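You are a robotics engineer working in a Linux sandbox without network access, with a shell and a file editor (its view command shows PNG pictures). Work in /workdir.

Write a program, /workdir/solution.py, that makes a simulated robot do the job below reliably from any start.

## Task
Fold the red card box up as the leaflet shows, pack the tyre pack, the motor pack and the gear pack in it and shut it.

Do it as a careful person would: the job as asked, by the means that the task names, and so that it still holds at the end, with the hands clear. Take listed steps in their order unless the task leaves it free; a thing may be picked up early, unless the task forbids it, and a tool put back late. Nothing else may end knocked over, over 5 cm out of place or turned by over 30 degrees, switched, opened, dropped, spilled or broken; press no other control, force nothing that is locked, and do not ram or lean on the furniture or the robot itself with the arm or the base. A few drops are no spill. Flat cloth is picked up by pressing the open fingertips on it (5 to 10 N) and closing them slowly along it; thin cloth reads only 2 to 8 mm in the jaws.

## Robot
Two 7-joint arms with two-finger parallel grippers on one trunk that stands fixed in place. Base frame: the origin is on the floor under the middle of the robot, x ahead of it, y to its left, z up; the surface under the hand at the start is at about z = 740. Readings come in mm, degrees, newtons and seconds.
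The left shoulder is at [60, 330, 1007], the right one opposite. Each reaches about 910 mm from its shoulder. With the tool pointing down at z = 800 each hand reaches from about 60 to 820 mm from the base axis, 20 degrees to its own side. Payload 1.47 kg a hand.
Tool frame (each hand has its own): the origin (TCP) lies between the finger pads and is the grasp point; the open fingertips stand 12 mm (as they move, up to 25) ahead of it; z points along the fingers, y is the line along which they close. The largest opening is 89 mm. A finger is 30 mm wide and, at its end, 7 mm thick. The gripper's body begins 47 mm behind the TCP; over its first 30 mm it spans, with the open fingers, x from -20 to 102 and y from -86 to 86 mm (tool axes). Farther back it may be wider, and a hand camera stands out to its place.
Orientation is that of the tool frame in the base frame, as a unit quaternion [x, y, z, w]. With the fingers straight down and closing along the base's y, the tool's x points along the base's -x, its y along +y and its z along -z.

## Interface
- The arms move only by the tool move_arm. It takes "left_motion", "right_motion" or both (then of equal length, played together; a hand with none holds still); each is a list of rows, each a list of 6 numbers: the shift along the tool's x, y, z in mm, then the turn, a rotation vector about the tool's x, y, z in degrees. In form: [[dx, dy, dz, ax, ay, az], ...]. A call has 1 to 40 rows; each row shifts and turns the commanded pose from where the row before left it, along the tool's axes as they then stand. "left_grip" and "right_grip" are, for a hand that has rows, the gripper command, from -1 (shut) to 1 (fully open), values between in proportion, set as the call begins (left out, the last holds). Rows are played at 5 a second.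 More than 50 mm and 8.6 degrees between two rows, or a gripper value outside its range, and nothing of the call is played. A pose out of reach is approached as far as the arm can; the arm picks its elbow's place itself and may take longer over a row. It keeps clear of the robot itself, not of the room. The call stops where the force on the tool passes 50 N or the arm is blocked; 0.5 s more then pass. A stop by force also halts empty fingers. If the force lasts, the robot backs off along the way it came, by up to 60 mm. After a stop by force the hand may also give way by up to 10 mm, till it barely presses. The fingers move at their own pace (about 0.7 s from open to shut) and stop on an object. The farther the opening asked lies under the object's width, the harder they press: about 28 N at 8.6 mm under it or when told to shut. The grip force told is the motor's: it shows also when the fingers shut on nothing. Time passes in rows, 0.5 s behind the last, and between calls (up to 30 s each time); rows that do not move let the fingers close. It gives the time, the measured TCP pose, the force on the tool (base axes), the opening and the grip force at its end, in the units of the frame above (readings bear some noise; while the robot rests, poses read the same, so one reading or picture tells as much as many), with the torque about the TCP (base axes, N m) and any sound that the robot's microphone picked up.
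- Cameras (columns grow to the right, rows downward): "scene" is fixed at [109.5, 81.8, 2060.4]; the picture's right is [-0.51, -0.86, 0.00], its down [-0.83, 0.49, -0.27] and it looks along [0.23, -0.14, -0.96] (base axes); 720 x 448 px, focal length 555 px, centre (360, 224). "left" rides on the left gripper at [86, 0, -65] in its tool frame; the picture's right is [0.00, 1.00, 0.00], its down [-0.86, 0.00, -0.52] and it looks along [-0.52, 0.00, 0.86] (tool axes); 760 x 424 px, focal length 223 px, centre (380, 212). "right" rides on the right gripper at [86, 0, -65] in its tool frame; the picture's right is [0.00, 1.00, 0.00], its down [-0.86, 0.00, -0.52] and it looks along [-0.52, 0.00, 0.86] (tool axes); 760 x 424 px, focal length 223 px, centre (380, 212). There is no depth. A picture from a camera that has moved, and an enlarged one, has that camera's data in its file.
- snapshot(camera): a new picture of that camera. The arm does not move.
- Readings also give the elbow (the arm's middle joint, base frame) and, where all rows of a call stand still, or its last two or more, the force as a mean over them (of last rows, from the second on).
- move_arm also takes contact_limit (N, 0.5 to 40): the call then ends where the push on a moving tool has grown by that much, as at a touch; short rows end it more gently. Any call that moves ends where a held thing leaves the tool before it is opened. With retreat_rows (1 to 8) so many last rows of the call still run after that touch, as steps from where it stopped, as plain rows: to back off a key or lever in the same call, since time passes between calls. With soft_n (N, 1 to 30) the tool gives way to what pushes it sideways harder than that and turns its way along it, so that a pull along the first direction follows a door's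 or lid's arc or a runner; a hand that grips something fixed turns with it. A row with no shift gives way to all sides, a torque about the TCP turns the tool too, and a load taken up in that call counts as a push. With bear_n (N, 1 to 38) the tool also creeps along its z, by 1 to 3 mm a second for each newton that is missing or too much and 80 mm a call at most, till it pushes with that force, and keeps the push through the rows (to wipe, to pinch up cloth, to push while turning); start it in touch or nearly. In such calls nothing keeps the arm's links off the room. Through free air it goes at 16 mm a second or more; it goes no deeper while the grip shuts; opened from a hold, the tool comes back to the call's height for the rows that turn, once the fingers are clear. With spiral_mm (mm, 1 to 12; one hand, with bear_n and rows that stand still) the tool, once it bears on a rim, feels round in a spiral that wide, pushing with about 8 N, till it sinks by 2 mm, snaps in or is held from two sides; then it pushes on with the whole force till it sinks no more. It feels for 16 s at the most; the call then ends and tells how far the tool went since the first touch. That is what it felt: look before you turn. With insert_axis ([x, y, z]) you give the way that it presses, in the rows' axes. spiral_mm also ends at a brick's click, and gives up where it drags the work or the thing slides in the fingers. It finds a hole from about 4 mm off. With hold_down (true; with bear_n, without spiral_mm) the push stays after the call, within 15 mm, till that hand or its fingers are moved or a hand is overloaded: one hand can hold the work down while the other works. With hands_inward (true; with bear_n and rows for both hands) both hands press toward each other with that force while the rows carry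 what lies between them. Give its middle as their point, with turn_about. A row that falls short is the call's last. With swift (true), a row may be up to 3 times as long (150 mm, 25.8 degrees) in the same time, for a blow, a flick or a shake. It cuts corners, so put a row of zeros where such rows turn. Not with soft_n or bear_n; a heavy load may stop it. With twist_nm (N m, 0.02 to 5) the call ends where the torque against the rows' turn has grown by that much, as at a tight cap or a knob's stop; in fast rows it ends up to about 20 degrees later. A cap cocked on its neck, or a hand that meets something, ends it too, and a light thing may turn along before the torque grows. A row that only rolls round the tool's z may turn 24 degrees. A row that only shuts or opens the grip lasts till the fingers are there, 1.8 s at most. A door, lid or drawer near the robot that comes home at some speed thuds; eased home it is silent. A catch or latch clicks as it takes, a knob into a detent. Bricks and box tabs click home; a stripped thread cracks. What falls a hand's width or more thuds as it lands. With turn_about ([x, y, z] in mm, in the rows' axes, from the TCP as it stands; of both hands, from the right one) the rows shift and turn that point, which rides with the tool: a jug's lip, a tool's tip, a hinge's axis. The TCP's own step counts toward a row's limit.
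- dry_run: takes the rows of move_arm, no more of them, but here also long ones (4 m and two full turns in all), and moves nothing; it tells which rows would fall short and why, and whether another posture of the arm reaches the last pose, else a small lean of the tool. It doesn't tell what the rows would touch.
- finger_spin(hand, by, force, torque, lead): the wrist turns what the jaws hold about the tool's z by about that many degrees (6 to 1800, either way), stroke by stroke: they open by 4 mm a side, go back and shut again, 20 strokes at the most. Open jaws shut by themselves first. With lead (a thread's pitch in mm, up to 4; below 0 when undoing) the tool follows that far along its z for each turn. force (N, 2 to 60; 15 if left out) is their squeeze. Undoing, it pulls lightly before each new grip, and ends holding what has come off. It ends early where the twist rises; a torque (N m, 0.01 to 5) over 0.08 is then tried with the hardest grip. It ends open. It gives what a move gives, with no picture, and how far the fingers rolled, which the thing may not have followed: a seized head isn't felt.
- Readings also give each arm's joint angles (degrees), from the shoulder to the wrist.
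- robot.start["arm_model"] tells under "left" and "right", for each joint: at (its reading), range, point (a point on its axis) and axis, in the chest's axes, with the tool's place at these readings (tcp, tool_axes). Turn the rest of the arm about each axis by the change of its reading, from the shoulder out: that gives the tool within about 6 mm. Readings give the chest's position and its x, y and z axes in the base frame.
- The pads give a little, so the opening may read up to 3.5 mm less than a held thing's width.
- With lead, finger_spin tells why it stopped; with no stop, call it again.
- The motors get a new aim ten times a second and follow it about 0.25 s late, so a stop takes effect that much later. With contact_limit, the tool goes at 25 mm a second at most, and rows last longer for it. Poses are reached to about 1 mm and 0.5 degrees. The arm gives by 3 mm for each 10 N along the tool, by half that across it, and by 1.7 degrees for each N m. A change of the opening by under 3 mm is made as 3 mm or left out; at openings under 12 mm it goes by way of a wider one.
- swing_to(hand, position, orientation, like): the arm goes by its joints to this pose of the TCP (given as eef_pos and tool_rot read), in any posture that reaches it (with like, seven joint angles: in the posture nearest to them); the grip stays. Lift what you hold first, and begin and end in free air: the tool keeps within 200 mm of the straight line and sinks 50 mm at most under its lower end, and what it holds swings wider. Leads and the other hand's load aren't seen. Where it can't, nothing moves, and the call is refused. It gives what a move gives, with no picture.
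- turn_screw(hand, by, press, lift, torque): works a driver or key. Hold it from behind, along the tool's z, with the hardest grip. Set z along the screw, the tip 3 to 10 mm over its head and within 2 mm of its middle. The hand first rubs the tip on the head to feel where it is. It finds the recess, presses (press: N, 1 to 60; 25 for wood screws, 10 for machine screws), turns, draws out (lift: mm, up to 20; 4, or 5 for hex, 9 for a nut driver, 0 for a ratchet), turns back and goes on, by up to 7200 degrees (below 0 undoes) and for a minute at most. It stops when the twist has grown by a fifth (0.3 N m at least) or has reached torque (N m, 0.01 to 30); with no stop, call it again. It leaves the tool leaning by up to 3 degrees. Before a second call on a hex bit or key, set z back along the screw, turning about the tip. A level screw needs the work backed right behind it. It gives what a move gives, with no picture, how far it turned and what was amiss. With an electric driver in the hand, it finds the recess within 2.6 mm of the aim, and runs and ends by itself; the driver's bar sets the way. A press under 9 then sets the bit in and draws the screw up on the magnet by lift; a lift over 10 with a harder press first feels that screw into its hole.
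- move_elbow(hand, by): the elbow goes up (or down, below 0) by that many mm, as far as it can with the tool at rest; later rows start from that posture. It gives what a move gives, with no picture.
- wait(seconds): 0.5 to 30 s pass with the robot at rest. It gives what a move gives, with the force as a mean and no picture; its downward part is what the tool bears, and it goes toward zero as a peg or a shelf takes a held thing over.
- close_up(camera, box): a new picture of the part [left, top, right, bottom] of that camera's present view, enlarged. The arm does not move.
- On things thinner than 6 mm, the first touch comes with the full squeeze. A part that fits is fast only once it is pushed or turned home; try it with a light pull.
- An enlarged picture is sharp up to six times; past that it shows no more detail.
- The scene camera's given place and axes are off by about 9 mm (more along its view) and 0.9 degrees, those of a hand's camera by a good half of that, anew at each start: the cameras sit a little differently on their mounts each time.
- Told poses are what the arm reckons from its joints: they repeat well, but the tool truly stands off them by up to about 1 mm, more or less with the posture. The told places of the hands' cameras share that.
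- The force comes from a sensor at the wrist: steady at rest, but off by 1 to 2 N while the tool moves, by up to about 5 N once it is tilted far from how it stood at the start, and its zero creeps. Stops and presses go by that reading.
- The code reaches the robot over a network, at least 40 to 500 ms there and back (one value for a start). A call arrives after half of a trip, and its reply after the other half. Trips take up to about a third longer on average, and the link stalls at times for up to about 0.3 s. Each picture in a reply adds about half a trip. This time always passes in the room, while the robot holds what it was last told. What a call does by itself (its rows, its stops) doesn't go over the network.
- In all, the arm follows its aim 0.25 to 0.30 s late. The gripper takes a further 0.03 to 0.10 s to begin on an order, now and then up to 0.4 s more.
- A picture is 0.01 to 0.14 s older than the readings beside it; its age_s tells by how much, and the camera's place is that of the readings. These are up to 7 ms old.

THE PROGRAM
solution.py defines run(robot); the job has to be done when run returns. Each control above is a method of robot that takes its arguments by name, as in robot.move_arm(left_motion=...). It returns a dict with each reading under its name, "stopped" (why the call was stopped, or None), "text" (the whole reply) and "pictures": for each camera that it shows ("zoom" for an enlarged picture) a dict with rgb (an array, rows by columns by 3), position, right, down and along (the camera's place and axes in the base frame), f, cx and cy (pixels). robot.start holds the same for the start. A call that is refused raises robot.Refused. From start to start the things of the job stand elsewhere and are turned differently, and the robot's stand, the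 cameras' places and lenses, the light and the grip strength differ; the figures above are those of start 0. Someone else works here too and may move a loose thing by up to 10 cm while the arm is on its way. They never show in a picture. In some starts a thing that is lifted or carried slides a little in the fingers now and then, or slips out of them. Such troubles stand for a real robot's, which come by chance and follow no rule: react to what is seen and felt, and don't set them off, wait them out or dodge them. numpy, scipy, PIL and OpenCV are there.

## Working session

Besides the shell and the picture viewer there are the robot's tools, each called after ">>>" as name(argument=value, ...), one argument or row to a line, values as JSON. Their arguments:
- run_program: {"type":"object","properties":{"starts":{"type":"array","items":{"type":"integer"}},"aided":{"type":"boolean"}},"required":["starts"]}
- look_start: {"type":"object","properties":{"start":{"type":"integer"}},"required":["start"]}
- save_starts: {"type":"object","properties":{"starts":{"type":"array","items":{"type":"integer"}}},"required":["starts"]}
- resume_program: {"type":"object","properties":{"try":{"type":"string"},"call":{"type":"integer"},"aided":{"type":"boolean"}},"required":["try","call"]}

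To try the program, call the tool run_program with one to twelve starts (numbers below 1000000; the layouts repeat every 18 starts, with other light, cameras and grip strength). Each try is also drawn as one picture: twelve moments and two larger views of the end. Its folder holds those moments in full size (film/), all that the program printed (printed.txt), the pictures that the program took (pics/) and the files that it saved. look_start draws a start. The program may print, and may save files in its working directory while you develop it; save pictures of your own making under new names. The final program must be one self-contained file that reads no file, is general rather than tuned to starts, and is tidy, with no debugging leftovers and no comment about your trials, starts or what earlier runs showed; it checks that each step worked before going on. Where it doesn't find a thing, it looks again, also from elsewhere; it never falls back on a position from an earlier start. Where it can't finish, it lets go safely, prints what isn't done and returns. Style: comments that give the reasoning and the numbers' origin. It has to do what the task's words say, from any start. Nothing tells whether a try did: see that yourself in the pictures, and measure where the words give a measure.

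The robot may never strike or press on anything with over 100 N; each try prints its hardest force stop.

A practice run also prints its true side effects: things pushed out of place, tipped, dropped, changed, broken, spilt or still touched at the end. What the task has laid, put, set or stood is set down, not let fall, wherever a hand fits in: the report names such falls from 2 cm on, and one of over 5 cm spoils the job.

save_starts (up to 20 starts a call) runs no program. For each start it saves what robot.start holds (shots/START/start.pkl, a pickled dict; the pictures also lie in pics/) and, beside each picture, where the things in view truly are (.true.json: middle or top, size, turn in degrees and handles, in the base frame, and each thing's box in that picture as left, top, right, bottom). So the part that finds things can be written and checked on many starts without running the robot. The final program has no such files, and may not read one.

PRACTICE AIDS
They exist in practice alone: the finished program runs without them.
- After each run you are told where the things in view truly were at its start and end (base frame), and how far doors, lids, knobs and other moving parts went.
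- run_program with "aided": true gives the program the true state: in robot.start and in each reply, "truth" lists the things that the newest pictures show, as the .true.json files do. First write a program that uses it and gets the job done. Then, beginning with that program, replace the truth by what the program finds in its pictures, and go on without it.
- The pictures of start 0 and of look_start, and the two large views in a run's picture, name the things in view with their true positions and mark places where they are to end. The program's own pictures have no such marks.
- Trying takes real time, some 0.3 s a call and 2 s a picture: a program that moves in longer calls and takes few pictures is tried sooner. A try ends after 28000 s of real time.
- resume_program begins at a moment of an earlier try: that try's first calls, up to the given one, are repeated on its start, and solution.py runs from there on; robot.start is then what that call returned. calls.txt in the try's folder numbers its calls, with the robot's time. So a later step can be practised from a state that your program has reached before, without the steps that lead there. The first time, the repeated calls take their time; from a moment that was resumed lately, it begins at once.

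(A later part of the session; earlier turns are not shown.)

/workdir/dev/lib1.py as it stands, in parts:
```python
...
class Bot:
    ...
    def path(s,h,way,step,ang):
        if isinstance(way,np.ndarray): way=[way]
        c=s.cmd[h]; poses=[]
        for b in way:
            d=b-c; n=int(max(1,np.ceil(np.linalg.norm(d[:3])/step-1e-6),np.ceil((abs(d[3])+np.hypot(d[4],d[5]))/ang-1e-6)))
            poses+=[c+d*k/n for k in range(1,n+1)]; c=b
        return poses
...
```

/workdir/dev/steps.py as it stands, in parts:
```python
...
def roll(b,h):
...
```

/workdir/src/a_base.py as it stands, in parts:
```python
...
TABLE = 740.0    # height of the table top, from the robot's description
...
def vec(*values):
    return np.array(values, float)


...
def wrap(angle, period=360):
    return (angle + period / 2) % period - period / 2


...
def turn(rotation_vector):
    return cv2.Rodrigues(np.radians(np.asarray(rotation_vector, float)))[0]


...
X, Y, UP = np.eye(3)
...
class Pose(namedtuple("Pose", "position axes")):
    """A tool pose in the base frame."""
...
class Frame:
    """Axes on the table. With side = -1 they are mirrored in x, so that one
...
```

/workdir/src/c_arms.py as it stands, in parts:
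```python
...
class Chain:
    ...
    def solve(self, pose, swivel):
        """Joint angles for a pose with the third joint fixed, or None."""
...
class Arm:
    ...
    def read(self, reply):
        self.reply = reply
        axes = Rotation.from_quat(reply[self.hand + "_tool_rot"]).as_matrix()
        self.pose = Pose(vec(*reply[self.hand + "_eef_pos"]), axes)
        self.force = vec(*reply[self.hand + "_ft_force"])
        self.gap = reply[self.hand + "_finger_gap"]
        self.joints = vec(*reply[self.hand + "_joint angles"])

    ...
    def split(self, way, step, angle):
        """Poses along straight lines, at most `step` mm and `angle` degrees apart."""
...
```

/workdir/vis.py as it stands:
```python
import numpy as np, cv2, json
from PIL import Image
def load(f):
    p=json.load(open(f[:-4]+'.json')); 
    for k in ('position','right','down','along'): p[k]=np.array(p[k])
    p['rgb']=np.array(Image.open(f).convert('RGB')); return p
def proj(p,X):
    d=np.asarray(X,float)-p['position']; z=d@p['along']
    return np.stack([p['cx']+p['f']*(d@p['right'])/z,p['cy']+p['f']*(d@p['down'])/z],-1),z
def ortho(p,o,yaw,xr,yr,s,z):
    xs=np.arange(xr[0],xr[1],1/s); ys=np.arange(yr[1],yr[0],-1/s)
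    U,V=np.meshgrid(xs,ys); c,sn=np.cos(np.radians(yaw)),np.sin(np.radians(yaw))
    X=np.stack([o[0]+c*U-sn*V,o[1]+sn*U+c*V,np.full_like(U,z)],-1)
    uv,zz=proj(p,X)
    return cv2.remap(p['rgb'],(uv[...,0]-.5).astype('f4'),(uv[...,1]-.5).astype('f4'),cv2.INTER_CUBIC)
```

View /workdir/pics/a.png

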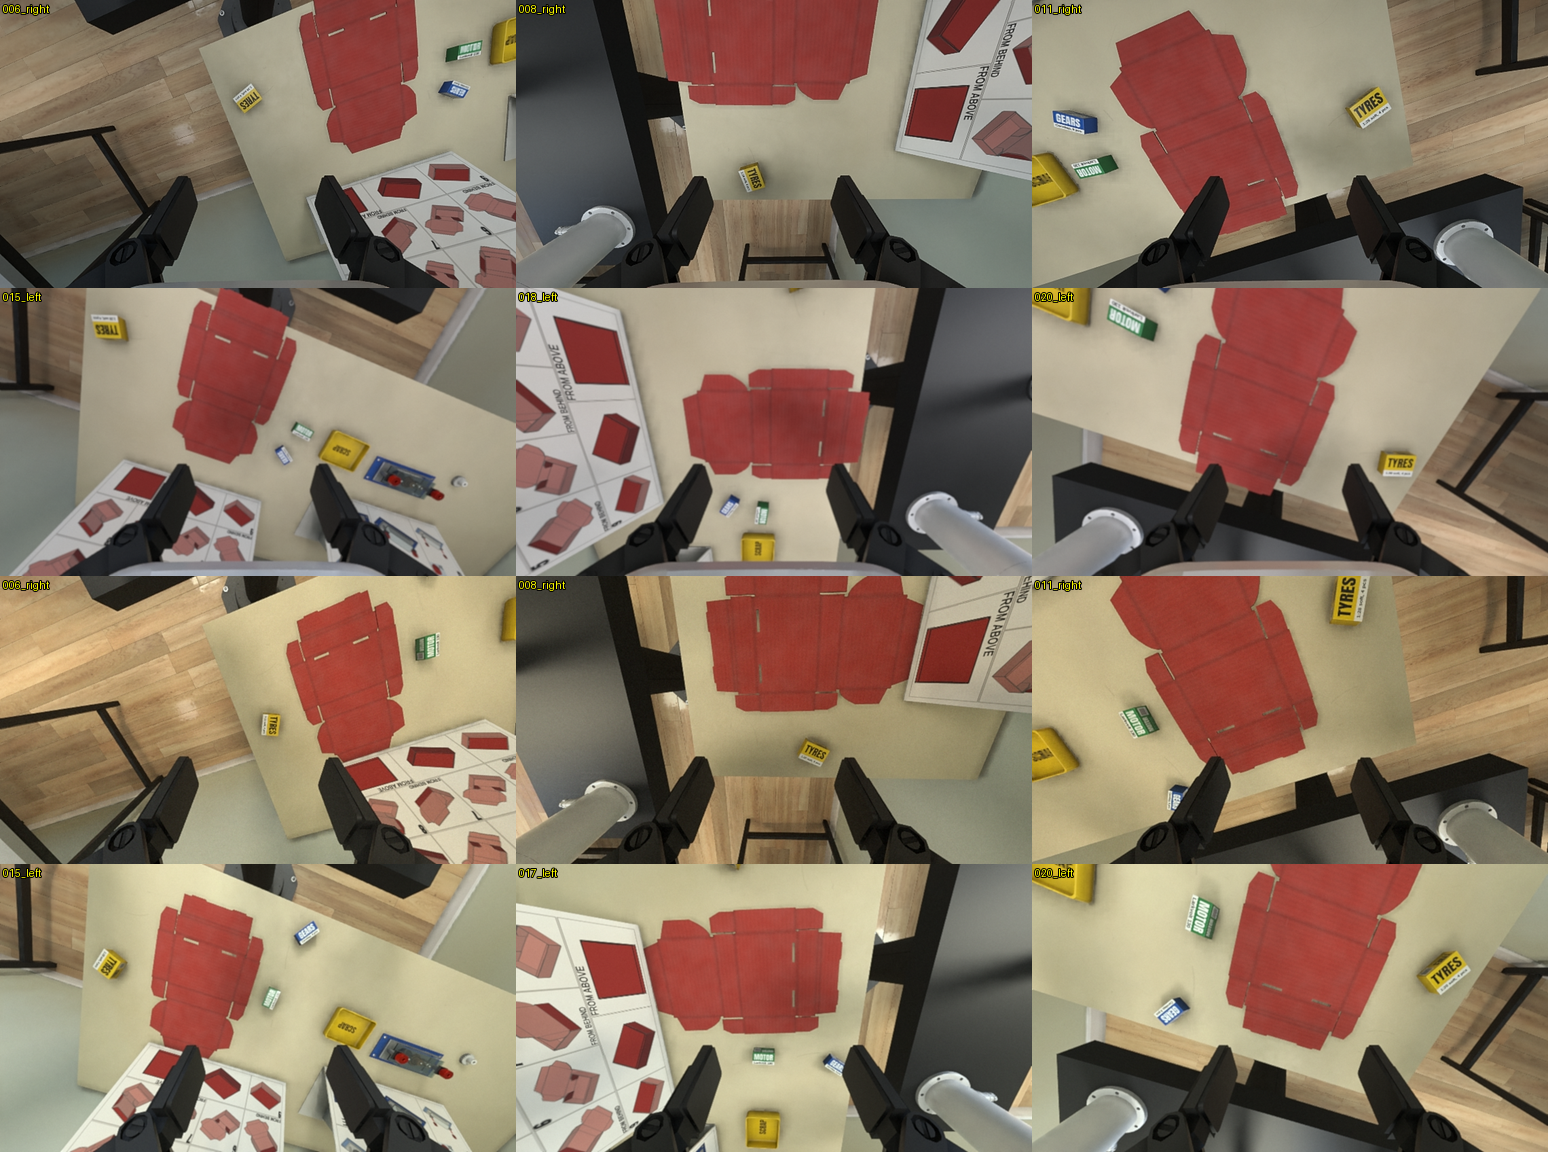

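```bash
cd /workdir; cat > src/b_model.py <<'E'
# ------------------------------------------------------------------- the box

# Measured on pictures of the flat blank; the creases lie in the card's mid-plane.
CARD = 3.0
HALF_X, HALF_Y = 86.5, 61.6      # the floor, to its creases
WALL = 41.2                      # height of the walls
EAR_Y, WING_X = 58.3, 82.3       # creases of the ears and of the lid's wings
LID_Y, FLAP_Y = 102.8, 215.6     # creases of the lid and of its flap
SIDE_NAME = {1: "right", -1: "left"}


class Panel:
    """A piece of the blank: its outline when flat, and the crease that joins it
    to its parent, given as a point on it and the direction away from the parent."""

    def __init__(self, parent, crease, away, outline):
        self.parent, self.crease, self.axis = parent, crease, np.cross(away, UP)
        self.outline = np.array([(x, y, 0) for x, y in outline], float)
        points, tangents = [], []
        for start, end in zip(self.outline, np.roll(self.outline, -1, 0)):
            count = int(norm(end - start) / 4)
            points += [start + (end - start) * (k + 1) / (count + 1) for k in range(count)]
            tangents += [(end - start) / norm(end - start)] * count
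        self.rim, self.tangents = np.array(points), np.array(tangents)
        area = cv2.contourArea(self.outline[:, :2].astype(np.float32), oriented=True)
        self.outward = np.cross(self.tangents, UP) * np.sign(area)


def make_panels():
    def whole(half):
        return half + [(-x, y) for x, y in reversed(half)]

    panels = {
        "floor": Panel(None, HALF_Y * Y, -Y, whole([(HALF_X, -HALF_Y), (HALF_X, HALF_Y)])),
        "front": Panel("floor", -HALF_Y * Y, -Y, whole([(86, -HALF_Y), (88, -68), (88, -102.8)])),
        "top": Panel("front", -102.8 * Y, -Y, whole([(83.5, -102.8), (83.3, -109.2)])),
        "inner": Panel("top", -109.2 * Y, -Y, whole([
            (83.3, -109.2), (81, -147.7), (67, -147.7), (65, -150.5), (31, -150.5), (29, -147.7)])),
        "back": Panel("floor", HALF_Y * Y, Y, whole([(HALF_X, HALF_Y), (HALF_X, LID_Y)])),
        "lid": Panel("back", LID_Y * Y, Y, whole([(WING_X, LID_Y), (WING_X, FLAP_Y)])),
        "flap": Panel("lid", FLAP_Y * Y, Y, whole([(77, FLAP_Y), (66, 248)])),
    }
    halves = (
        ("side", "floor", HALF_X * X, X,
         [(HALF_X, -EAR_Y), (127.7, -EAR_Y), (127.7, EAR_Y), (HALF_X, EAR_Y)]),
        ("front ear", "{} side", -EAR_Y * Y, -Y,
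         [(90, -EAR_Y), (90, -110), (116, -110), (126, -91), (126, -EAR_Y)]),
        ("back ear", "{} side", EAR_Y * Y, Y,
         [(90, EAR_Y), (90, 106), (116, 106), (126, 86.5), (126, EAR_Y)]),
        ("wing", "lid", WING_X * X, X,
         [(WING_X, 108.5), (88, 110), (94, 113.5), (101, 120), (108, 131), (115, 146),
          (115, 196), (WING_X, 208.5)]),
    )
    for (side, word), (name, parent, crease, away, outline) in product(SIDE_NAME.items(), halves):
        mirror = vec(side, 1, 1)
        panels[f"{word} {name}"] = Panel(parent.format(word), crease * mirror, away * mirror,
                                         [(side * x, y) for x, y in outline])
    return panels


PANELS = make_panels()


class Box(dict):
    """The box's state: "x", "y", "yaw" and each panel's fold angle. The angle of
    "floor" is its tilt about the back crease; the back wall's counts from the table."""

    def __missing__(self, name):
        return 0.0

    def changed(self, changes):
        return Box({**self, **changes})

    def frame(self, side=1):
        return Frame(self["x"], self["y"], self["yaw"], side)

    def placements(self):
        """For each panel, the rotation and shift from the flat blank to the base frame."""
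        frame = self.frame()
        placed = {None: (frame.axes, frame.origin + CARD / 2 * UP)}
        for name, panel in PANELS.items():
            rotation, shift = placed[None if name == "back" else panel.parent]
            folded = rotation @ turn(panel.axis * self[name])
            placed[name] = folded, shift + (rotation - folded) @ panel.crease
        del placed[None]
        return placed

    def faces(self, eye):
        """Like placements, for the side of the card that is turned toward the eye."""
        faces = {}
        for name, (rotation, shift) in self.placements().items():
            normal = rotation[:, 2]
            faces[name] = rotation, shift + normal * np.sign(normal @ (eye - shift)) * CARD / 2
        return faces


E
cat > src/b_vision.py <<'E'
# -------------------------------------------------------------------- vision

def sample(image, pixels):
    """The image's values at pixel positions (any shape, by 2); 0 outside it."""
    pixels = np.clip(pixels, -1e4, 1e4).astype(np.float32)
    values = cv2.remap(image, pixels.reshape(len(pixels), -1, 2), None, cv2.INTER_LINEAR)
    return values.reshape(pixels.shape[:-1] + image.shape[2:])


def fill(shape, polygons):
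    mask = np.zeros(shape, np.uint8)
    for polygon in polygons:
        cv2.fillPoly(mask, [np.round(np.clip(polygon, -4e3, 4e3) * 8).astype(np.int32)], 1, shift=3)
    return mask


class View:
    """A hand camera's picture. `error` is that camera's offset from its told
    place and axes; all its views share the one array."""

    def __init__(self, picture, error):
        self.error = error
        axes = np.column_stack([picture[key] for key in ("right", "down", "along")])
        self.told = Pose(np.array(picture["position"], float), axes)
        self.focal, self.centre = picture["f"], vec(picture["cx"], picture["cy"]) - 0.5
        self.rgb = cv2.GaussianBlur(np.asarray(picture["rgb"], np.float32), (0, 0), 0.7)
        red, green, blue = cv2.split(self.rgb)
        self.shape = red.shape
        self.redness = red - green
        # (R - G) / (R + G) is near 0.5 on the card, also in shade, and under 0.2 on wood.
        self.card = (self.redness > 0.26 * (red + green) + 6).astype(np.float32)
        # The black fingers tell nothing of what lies behind them.
        self.dark = ((self.rgb.max(2) < 70) & (self.card == 0)).astype(np.float32)
        self.vote = 2 * self.card - 1 + self.dark

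    @property
    def eye(self):
        return self.told.position + self.told.axes @ self.error[:3]

    def project(self, points):
        local = (points - self.eye) @ (self.told.axes @ turn(self.error[3:]))
        return self.centre + self.focal * local[..., :2] / np.maximum(local[..., 2:], 1)

    def silhouette(self, box):
        return fill(self.shape, [self.project(PANELS[name].outline @ rotation.T + shift)
                                 for name, (rotation, shift) in box.faces(self.eye).items()])

    def rim(self, box, part="rim"):
        """Pixels of points all round the panels; one mm along or out of the rim if asked."""
        return self.project(np.vstack([
            (PANELS[name].rim + (0 if part == "rim" else getattr(PANELS[name], part)))
            @ rotation.T + shift for name, (rotation, shift) in box.faces(self.eye).items()]))

    def match(self, box, reach):
        """Pair the rim's points on the box's silhouette with the nearest edge of red
        within `reach` pixels. Returns their indices, their normals, the edges' pixels,
        and how many such points lay in plain view."""
        pixels = self.rim(box)
        along = self.rim(box, "tangents") - pixels
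        normals = along[:, ::-1] * (1, -1) / (norm(along, axis=1)[:, None] + 1e-9)
        normals *= np.sign(np.sum(normals * (self.rim(box, "outward") - pixels), 1))[:, None]
        covered = cv2.morphologyEx(self.silhouette(box), cv2.MORPH_CLOSE, np.ones((5, 5)))
        free = (1 - covered) * (1 - self.dark)
        beyond = pixels[:, None] + normals[:, None] * vec(3, 5)[:, None]
        index = np.flatnonzero(sample(free, beyond).min(1) > 0.6)
        if not len(index):
            return index, normals[index], pixels[index], 0
        steps = np.arange(-reach - 3, reach + 3.1, 0.5)
        rays = pixels[index, None] + normals[index, None] * steps[:, None]
        redness, card, dark = (sample(image, rays) for image in (self.redness, self.card, self.dark))
        # An edge has red 3 pixels before it, and neither red nor a finger 3 pixels after.
        drop = (redness[:, 4:-8] - redness[:, 8:-4]) * (card[:, :-12] > 0.5)
        drop *= card[:, 12:] + dark[:, 12:] < 0.5
        best = np.argmax(drop / (1 + (steps[6:-6] / reach) ** 2), axis=1)
        rows = np.arange(len(index))
        found = drop[rows, best] > 12
        # Its exact place is the centre of the fall in redness.
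        around = best[:, None] + np.arange(1, 12)
        fall = np.maximum(-np.diff(redness[rows[:, None], around], axis=1), 0) ** 2 + 1e-9
        offset = np.sum(fall * (steps[around[:, :-1]] + 0.25), 1) / fall.sum(1)
        edges = pixels[index] + normals[index] * offset[:, None]
        return index[found], normals[index[found]], edges[found], len(index)


def fit_box(views, box, free, errors=(), reaches=(10, 6, 4, 3)):
    """Adjust the box's free values, {name: how far off it may be}, and any cameras'
    errors, till its silhouette lies on the edges of red. Returns the box and the
    share of its visible outline that fits within 1.5 pixels."""
    names = list(free)
    prior = np.r_[[box[name] for name in names], np.zeros(6 * len(errors))]
    spread = np.r_[list(free.values()), [5, 5, 5, 0.5, 0.5, 0.5] * len(errors)]
    values = np.concatenate([prior[:len(names)], *errors])

    def apply(values):
        for error, new in zip(errors, values[len(names):].reshape(-1, 6)):
            error[:] = new
        return box.changed(dict(zip(names, values)))

    def misfit(values):
        trial = apply(values)
        return np.concatenate([np.sum((view.rim(trial)[index] - edges) * normals, 1)
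                               for view, (index, normals, edges, _) in zip(views, matches)])

    for reach in reaches:
        matches = [view.match(apply(values), reach) for view in views]
        residual = misfit(values)
        slopes = np.column_stack([(misfit(values + 0.05 * unit) - residual) / 0.05
                                  for unit in np.eye(len(values))])
        step = np.zeros(len(values))
        for scale in np.linspace(reach, reach / 5, 6):    # ever less weight on outliers
            weighted = slopes.T / (1 + ((residual + slopes @ step) / scale) ** 2)
            step = np.linalg.solve(weighted @ slopes + np.diag(spread ** -2.0),
                                   (prior - values) / spread ** 2 - weighted @ residual)
        values = values + step
    fitting = np.sum(np.abs(misfit(values)) < 1.5)
    return apply(values), fitting / max(40, sum(match[3] for match in matches))


# The table as a grid of cells, wide enough for all that the arms can reach.
CELL = 4.0
GRID = np.stack(np.meshgrid(np.arange(100, 900, CELL), np.arange(-600, 600, CELL), TABLE,
                            indexing="ij"), -1)[:, :, 0]


def cells(points):
    """(column, row) in the grid."""
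    return ((points - GRID[0, 0]) / CELL)[..., 1::-1]


def search_box(views, box, yaws):
    """The place and turn at which the box's silhouette covers the most red and the
    least else, seen on the table's plane."""
    votes = sum(sample(view.vote, view.project(GRID + CARD * UP)) for view in views)
    votes = np.pad(votes / len(views), 70)
    eye, best = np.mean([view.eye for view in views], 0), (-np.inf, box)
    for yaw in yaws:
        trial, shadows = box.changed({"yaw": yaw}), []
        for name, (rotation, shift) in trial.placements().items():
            rays = PANELS[name].outline @ rotation.T + shift - eye
            shadow = eye + rays * (TABLE + CARD - eye[2]) / rays[:, 2:]
            shadows.append(cells(shadow) - cells(trial.frame().origin) + 70)
        scores = cv2.matchTemplate(votes, fill((141, 141), shadows).astype(np.float32), cv2.TM_CCORR)
        if scores.max() > best[0]:
            x, y, _ = GRID[np.unravel_index(scores.argmax(), scores.shape)]
            best = scores.max(), trial.changed({"x": x, "y": y})
    return best[1]


def search_angle(views, box, name, angles):
    """The box with that panel at the angle whose silhouette covers the most red."""
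    return max((box.changed({name: angle}) for angle in angles),
               key=lambda trial: sum(np.sum(view.vote * view.silhouette(trial)) for view in views))


PLACE = {"x": 10, "y": 10, "yaw": 5}


E
cat > dev/off.py <<'E'
import sys,glob,json,time,re; sys.path.insert(0,'/workdir')
from vis import load
from PIL import Image
def boot(*parts):
    g={}
    exec(compile(''.join(open(f'/workdir/src/{p}.py').read() for p in parts),'src','exec'),g); return g
def truth(s):
    T={}
    for c in ('scene','left','right'):
        for t in json.load(open(f'/workdir/shots/{s%18}/pics/000_{c}.true.json'))['things']: T[t['name']]=t
    return T
E
cat > /tmp/t.py <<'E'
from dev.off import *
globals().update(boot('a_base','b_model','b_vision'))
np.set_printoptions(precision=2,suppress=True,linewidth=200)
for s in range(12):
    E={h:np.zeros(6) for h in ('right','left')}
    V=[View(load(f),E[f.split('_')[-1][:-4]]) for f in sorted(glob.glob(f'runs/036_start{s}/pics/*.png')) if '/000_' not in f]
    t=time.time(); b0=search_box(V,Box(x=450,y=0),range(0,360,4)); t1=time.time()
    b,q=fit_box(V,b0,PLACE,list(E.values()),(10,8,6,4,3,3)); T=truth(s)['red card box']
    r=np.concatenate([np.sum((v.rim(b)[i]-e)*n,1) for v in V for i,n,e,_ in [v.match(b,3)]])
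    print(s,vec(b0['x']-T['centre'][0],b0['y']-T['centre'][1],wrap(b0['yaw']-T['yaw'])),vec(b['x']-T['centre'][0],b['y']-T['centre'][1],wrap(b['yaw']-T['yaw'])),'q %.2f'%q,'mean %.2f mad %.2f'%(np.median(r),np.median(abs(r))),E['right'],E['left'],'%.1f %.1f'%(t1-t,time.time()-t1))
E
PYTHONPATH=. python3 /tmp/t.py
```

```text
Traceback (most recent call last):
  File "/tmp/t.py", line 1, in <module>
    from dev.off import *
  File "/workdir/dev/off.py", line 2, in <module>
    from vis import load
  File "/workdir/vis.py", line 1, in <module>
    import numpy as np, cv2, json
ModuleNotFoundError: No module named 'cv2'
```

```bash
cd /workdir; echo $PYTHONPATH; cp /tmp/t.py dev/t1.py; sed -i 's/^from dev.off/from off/' dev/t1.py; python3 dev/t1.py
```

```text
0 [4. 2. 1.] [-0.9   0.42 -0.41] q 1.00 mean 0.13 mad 0.27 [ 0.03 -3.44  6.71  0.16 -0.04  0.08] [ 3.22  4.08 -2.77  0.77 -0.05  0.93] 0.2 0.3
1 [0. 2. 1.] [-1.19  0.5  -0.25] q 1.00 mean 0.12 mad 0.27 [-5.87  0.88  7.46  0.17 -0.39  0.16] [ 1.69  1.39 -4.04  0.05 -0.19  0.58] 0.2 0.4
2 [-2.  1. -1.] [ 0.22  0.46 -0.71] q 1.00 mean 0.12 mad 0.23 [ 0.71 -3.48  5.45 -0.1   0.03  1.25] [ 7.15 -2.54  7.12  0.02 -0.43  0.65] 0.2 0.3
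3 [-5.  2.  0.] [-0.61  0.71 -0.36] q 1.00 mean 0.13 mad 0.27 [2.16 1.61 6.25 0.39 0.43 0.32] [-4.92 -0.2   1.43 -0.27 -0.05  0.01] 0.2 0.4
4 [-2.  0.  0.] [-1.2  -0.55  1.26] q 1.00 mean 0.08 mad 0.27 [ 1.48 -1.6  -5.35  0.33  1.03 -0.29] [-2.6   5.52  0.39  0.45  0.33 -0.99] 0.2 0.3
5 [-2.  2. -2.] [-0.81  0.41 -0.4 ] q 1.00 mean 0.14 mad 0.31 [ 0.64  1.96 -1.28  0.21  0.62  0.03] [ 2.28 -0.08 -5.83 -0.2   0.29 -0.04] 0.2 0.3
6 [1. 4. 0.] [-0.8   1.31  0.47] q 1.00 mean 0.15 mad 0.28 [-0.41 -1.49  1.97 -0.02 -0.08 -0.9 ] [-5.93 -0.5   0.72  0.17 -0.09 -0.28] 0.2 0.3
7 [-2.  1.  0.] [ 0.2  -0.78 -0.05] q 0.99 mean 0.11 mad 0.28 [-1.53 -1.7  -2.45 -0.38 -0.23  0.47] [  2.31  -2.67 -10.73  -0.5   -0.31   0.29] 0.2 0.3
8 [ 2. -2.  1.] [-0.25  1.3   0.78] q 0.98 mean 0.02 mad 0.19 [-0.2  -1.35 -4.68 -0.43  0.09 -0.27] [ 5.36  6.24  2.75  0.32  0.19 -0.31] 0.2 0.3
9 [2. 1. 0.] [0.17 0.34 0.22] q 1.00 mean 0.18 mad 0.39 [  1.24  -6.75 -14.8   -0.01  -0.3   -0.29] [-0.09 -4.15  2.82  0.57  0.03  0.51] 0.2 0.3
10 [-1.  5. -1.] [-0.32  0.19 -0.29] q 1.00 mean 0.12 mad 0.28 [-0.14  1.45  5.02 -0.65 -0.42  0.47] [ 4.55  2.82 -5.96 -0.23 -0.19 -0.14] 0.2 0.4
11 [ 0.  2. -2.] [-0.48  1.34 -0.07] q 1.00 mean 0.11 mad 0.26 [-5.53 -1.33  3.45 -0.28  0.26  0.16] [ 3.78  1.27 10.58 -0.11 -0.2  -0.73] 0.2 0.3
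```

```bash
cd /workdir; cat > dev/t2.py <<'E'
from off import *
globals().update(boot('a_base','b_model','b_vision'))
np.set_printoptions(precision=2,suppress=True,linewidth=200)
N=sum(len(p.rim) for p in PANELS.values()); R=[[] for _ in range(N)]
ims=[]
for s in range(12):
    E={h:np.zeros(6) for h in ('right','left')}
    V=[View(load(f),E[f.split('_')[-1][:-4]]) for f in sorted(glob.glob(f'runs/036_start{s}/pics/*.png')) if '/000_' not in f]
    b0=search_box(V,Box(x=450,y=0),range(0,360,4))
    b,q=fit_box(V,b0,PLACE,list(E.values()),(10,8,6,4,3,3))
    for v in V:
        i,n,e,_=v.match(b,3); r=np.sum((e-v.rim(b)[i])*n,1)/np.sum((v.rim(b,'outward')-v.rim(b))[i]*n,1)
        for k,x in zip(i,r): R[k].append(x)
k=0
for name,p in PANELS.items():
    segs={}
    for j in range(len(p.rim)):
        if len(R[k])>15: segs.setdefault((tuple(np.round(p.tangents[j][:2],2)),round(float(p.rim[j]@p.outward[j]),1)),[]).append((p.rim[j][:2],np.median(R[k])))
        k+=1
    for (t,_),v in segs.items():
        if not name.startswith('left') and v[0][0][0]>-1 or name=='flap': print(name,v[0][0].round(),v[-1][0].round(),np.array([x[1] for x in v])[::max(1,len(v)//6)].round(1))
E
python3 dev/t2.py
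```

```text
inner [  83. -113.] [  81. -144.] [ 0.   0.  -0.1 -0.1 -0.1 -0.1 -0.2 -0.3 -0.3]
inner [  78. -148.] [ -78. -148.] [0.4 0.5 0.5 0.5 0.4 0.4 0.4]
inner [  61. -150.] [ -61. -150.] [0.4 0.7 0.7 0.5 0.4 0.5 0.6 0.6]
lid [ 82. 208.] [ 82. 212.] [0.9 0.2]
lid [ 78. 216.] [-78. 216.] [0.4 0.3]
flap [ 76. 219.] [ 67. 244.] [ 0.1  0.  -0.1 -0.2 -0.2 -0.3 -0.3 -0.5]
flap [ 62. 248.] [-62. 248.] [0.2 0.2 0.2 0.2 0.2 0.2 0.3]
flap [-67. 244.] [-76. 219.] [-0.5 -0.3 -0.3 -0.3 -0.2 -0.1 -0.1  0. ]
right side [128. -54.] [128.  54.] [-0.4 -0.3 -0.3 -0.3 -0.3 -0.3 -0.4 -0.4]
right front ear [  94. -110.] [ 112. -110.] [0.9 1.  0.9 0.9 0.9 0.9]
right front ear [ 118. -107.] [124. -94.] [ 0.1 -0.  -0.1 -0.1 -0.3]
right front ear [126. -87.] [126. -62.] [-0.5 -0.6 -0.6 -0.6 -0.6 -0.6 -0.6 -0.6]
right back ear [ 94. 106.] [112. 106.] [0.5 0.4 0.4 0.4 0.4 0.3]
right back ear [118. 103.] [124.  90.] [-0.2 -0.2 -0.3 -0.3 -0.4]
right back ear [126.  83.] [126.  62.] [-0.5 -0.6 -0.6 -0.6 -0.6 -0.6 -0.6]
right wing [ 96. 116.] [ 99. 118.] [-0.7 -0.8]
right wing [103. 123.] [106. 128.] [-0.8 -0.7 -0.7]
right wing [109. 134.] [114. 143.] [-0.4 -0.3 -0.2 -0.2]
right wing [115. 150.] [115. 192.] [-0.2 -0.2 -0.2 -0.2 -0.2 -0.3]
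right wing [111. 197.] [ 86. 207.] [0.1 0.2 0.3 0.4 0.4 0.4 0.5 0.5]
```

```bash
cd /workdir; python3 - <<'E'
s=open('src/b_model.py').read()
s=s.replace("(83.3, -109.2), (81, -147.7), (67, -147.7), (65, -150.5), (31, -150.5), (29, -147.7)","(83.3, -109.2), (80.7, -148.2), (67, -148.2), (65, -151), (31, -151), (29, -148.2)")
s=s.replace("(127.7, -EAR_Y), (127.7, EAR_Y)","(127.4, -EAR_Y), (127.4, EAR_Y)")
s=s.replace("(90, -110), (116, -110), (126, -91), (126, -EAR_Y)","(90, -111), (115.5, -111), (125.4, -91), (125.4, -EAR_Y)")
s=s.replace("(90, 106), (116, 106), (126, 86.5), (126, EAR_Y)","(90, 106.4), (115.5, 106.4), (125.4, 86.5), (125.4, EAR_Y)")
s=s.replace("(88, 110), (94, 113.5), (101, 120), (108, 131), (115, 146),\n          (115, 196), (WING_X, 208.5)","(88, 110.5), (93.5, 114), (100.3, 120.5), (107.5, 131.3), (114.8, 146),\n          (114.8, 196), (WING_X, 209)")
s=s.replace("(66, 248)","(65.5, 248.2)")
open('src/b_model.py','w').write(s)
E
python3 dev/t2.py | cut -c1-90 | awk 'NR%2==1'; cat > dev/t3.py <<'E'
from off import *
globals().update(boot('a_base','b_model','b_vision'))
np.set_printoptions(precision=2,suppress=True,linewidth=200)
rows=[]
for s in (0,4,5,6,9):
    E={h:np.zeros(6) for h in ('right','left')}
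    V=[View(load(f),E[f.split('_')[-1][:-4]]) for f in sorted(glob.glob(f'runs/036_start{s}/pics/*.png')) if '/000_' not in f]
    b0=search_box(V,Box(x=450,y=0),range(0,360,4))
    b,q=fit_box(V,b0,PLACE,list(E.values()),(10,8,6,4,3,3))
    ims=[]
    for v in (V[0],V[4],V[3]):
        m=v.silhouette(b); ring=cv2.dilate(m,np.ones((41,41)))>cv2.dilate(m,np.ones((9,9)))
        t=np.median(v.rgb[ring],0); L=np.log((cv2.GaussianBlur(v.rgb,(0,0),1)+4)/(t+4))
        a=L[...,0]-L[...,1]; c=L[...,2]-L[...,1]
        ims.append(np.clip(np.stack([128+a*900,128+L[...,1]*100,128+c*600],-1),0,255).astype('u1')); 
    print(s,t)
    rows.append(np.hstack(ims))
Image.fromarray(cv2.resize(np.vstack(rows),None,fx=.6,fy=.6,interpolation=cv2.INTER_AREA)).save('pics/a.png')
E
python3 dev/t3.py
```

```text
inner [  83. -113.] [  81. -144.] [-0.  -0.  -0.1 -0.1 -0.1 -0.1 -0.1 -0.1 -0.2]
inner [  61. -151.] [ -61. -151.] [-0.   0.2  0.2  0.2  0.   0.2  0.1  0.2]
lid [ 78. 216.] [-78. 216.] [0.3 0.3]
flap [ 62. 248.] [-62. 248.] [ 0. -0.  0. -0. -0. -0.  0.]
right side [127. -54.] [127.  54.] [-0.2 -0.2 -0.2 -0.2 -0.1 -0.1 -0.2 -0.2]
right front ear [ 117. -108.] [124. -94.] [0.  0.1 0.1 0.2 0. ]
right back ear [ 94. 106.] [112. 106.] [ 0.1 -0.1  0.1 -0.   0.  -0. ]
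right back ear [125.  83.] [125.  62.] [-0.1 -0.1 -0.1 -0.1 -0.2 -0.2 -0.1]
right wing [ 96. 116.] [ 98. 118.] [-0.  -0.1]
right wing [109. 134.] [113. 143.] [0.  0.1 0.  0. ]
right wing [111. 197.] [ 86. 208.] [0.1 0.1 0.1 0.1 0.1 0.1 0.1 0.1]
0 [186.18 177.36 143.31]
4 [184.46 167.   137.27]
5 [174.94 165.39 143.76]
6 [205.48 197.99 159.22]
9 [138.57 126.65 102.54]
```

View /workdir/pics/a.png

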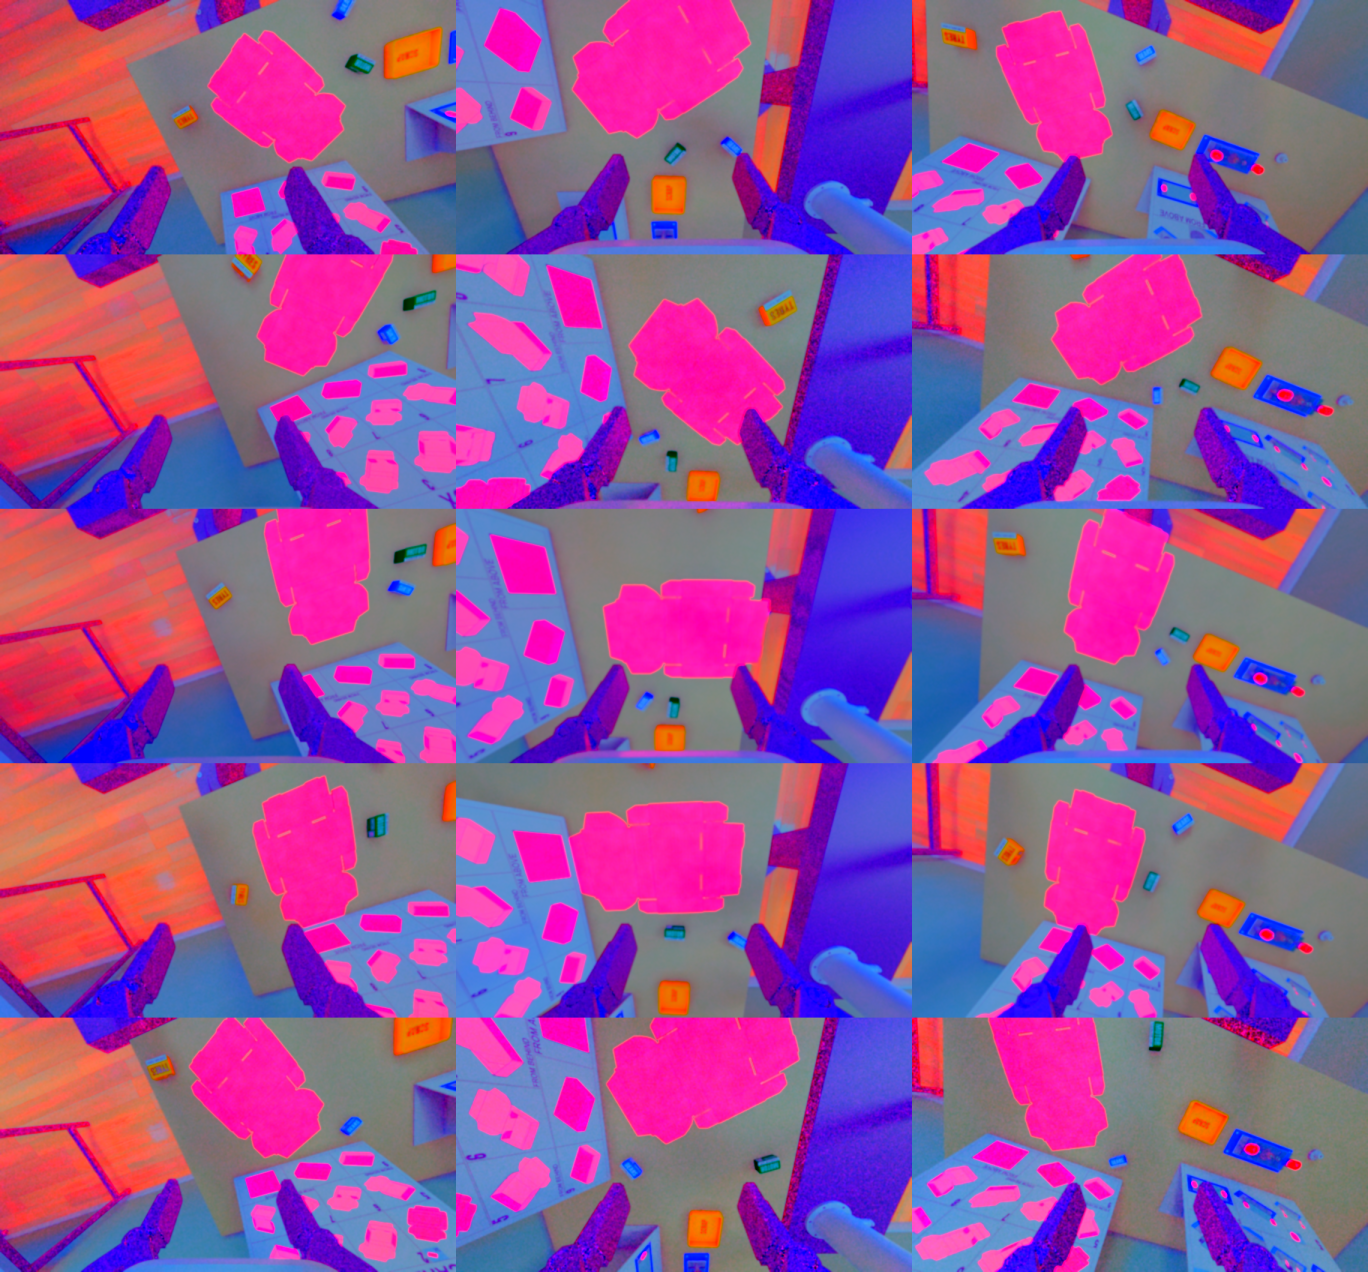

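```bash
cd /workdir; cat > dev/t4.py <<'E'
from off import *
globals().update(boot('a_base','b_model','b_vision'))
rows=[]
for n in ('tyre pack','motor pack','gear pack'):
    C=[]
    for s in range(12):
        T=truth(s)
        if n not in T: continue
        for f in glob.glob(f'runs/036_start{s}/pics/*t.png'):
            p=load(f); v=View(p,np.zeros(6)); c=np.array(T[n]['centre']); u=v.project(c); d=(c-v.eye)@v.told.axes[:,2]; w=int(223*45/d)
            if w<u[0]<760-w and w<u[1]<270: C.append((d,cv2.resize(p['rgb'][int(u[1])-w:int(u[1])+w,int(u[0])-w:int(u[0])+w],(150,150),interpolation=cv2.INTER_CUBIC)))
    C.sort(key=lambda x:x[0]); rows.append(np.hstack([c[1] for c in C[:9]]))
Image.fromarray(np.vstack(rows)).save('pics/a.png')
E
python3 dev/t4.py
```

```text
(no output)
```

View /workdir/pics/a.png

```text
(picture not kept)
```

```bash
cd /workdir; ls src; cat > dev/t3.py <<'E'
from off import *
globals().update(boot('a_base','b_model','b_vision'))
np.set_printoptions(precision=3,suppress=True,linewidth=200)
for s in (0,4,5,6,9):
    E={h:np.zeros(6) for h in ('right','left')}
    V=[View(load(f),E[f.split('_')[-1][:-4]]) for f in sorted(glob.glob(f'runs/036_start{s}/pics/*.png')) if '/000_' not in f]
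    b0=search_box(V,Box(x=450,y=0),range(0,360,4))
    b,q=fit_box(V,b0,PLACE,list(E.values()),(10,8,6,4,3,3)); o=[]
    for v in V:
        m=v.silhouette(b); ring=cv2.dilate(m,np.ones((41,41)))>cv2.dilate(m,np.ones((9,9)))
        L=np.log(v.rgb[ring]+4); o.append(np.median(L[:,[0,2]]-L[:,1:2],0))
    print(s,*o)
E
python3 dev/t3.py
```

```text
a_base.py
b_model.py
b_vision.py
c_arms.py
0 [ 0.062 -0.228] [ 0.063 -0.23 ] [ 0.062 -0.229] [ 0.046 -0.208] [ 0.049 -0.211] [ 0.047 -0.209]
4 [ 0.116 -0.214] [ 0.115 -0.212] [ 0.114 -0.217] [ 0.096 -0.192] [ 0.096 -0.188] [ 0.097 -0.192]
5 [ 0.027 -0.145] [ 0.03 -0.15] [ 0.027 -0.147] [ 0.051 -0.13 ] [ 0.053 -0.132] [ 0.054 -0.134]
6 [ 0.077 -0.266] [ 0.079 -0.266] [ 0.077 -0.271] [ 0.032 -0.21 ] [ 0.035 -0.211] [ 0.033 -0.21 ]
9 [ 0.095 -0.182] [ 0.096 -0.176] [ 0.095 -0.188] [ 0.085 -0.206] [ 0.083 -0.197] [ 0.086 -0.205]
```

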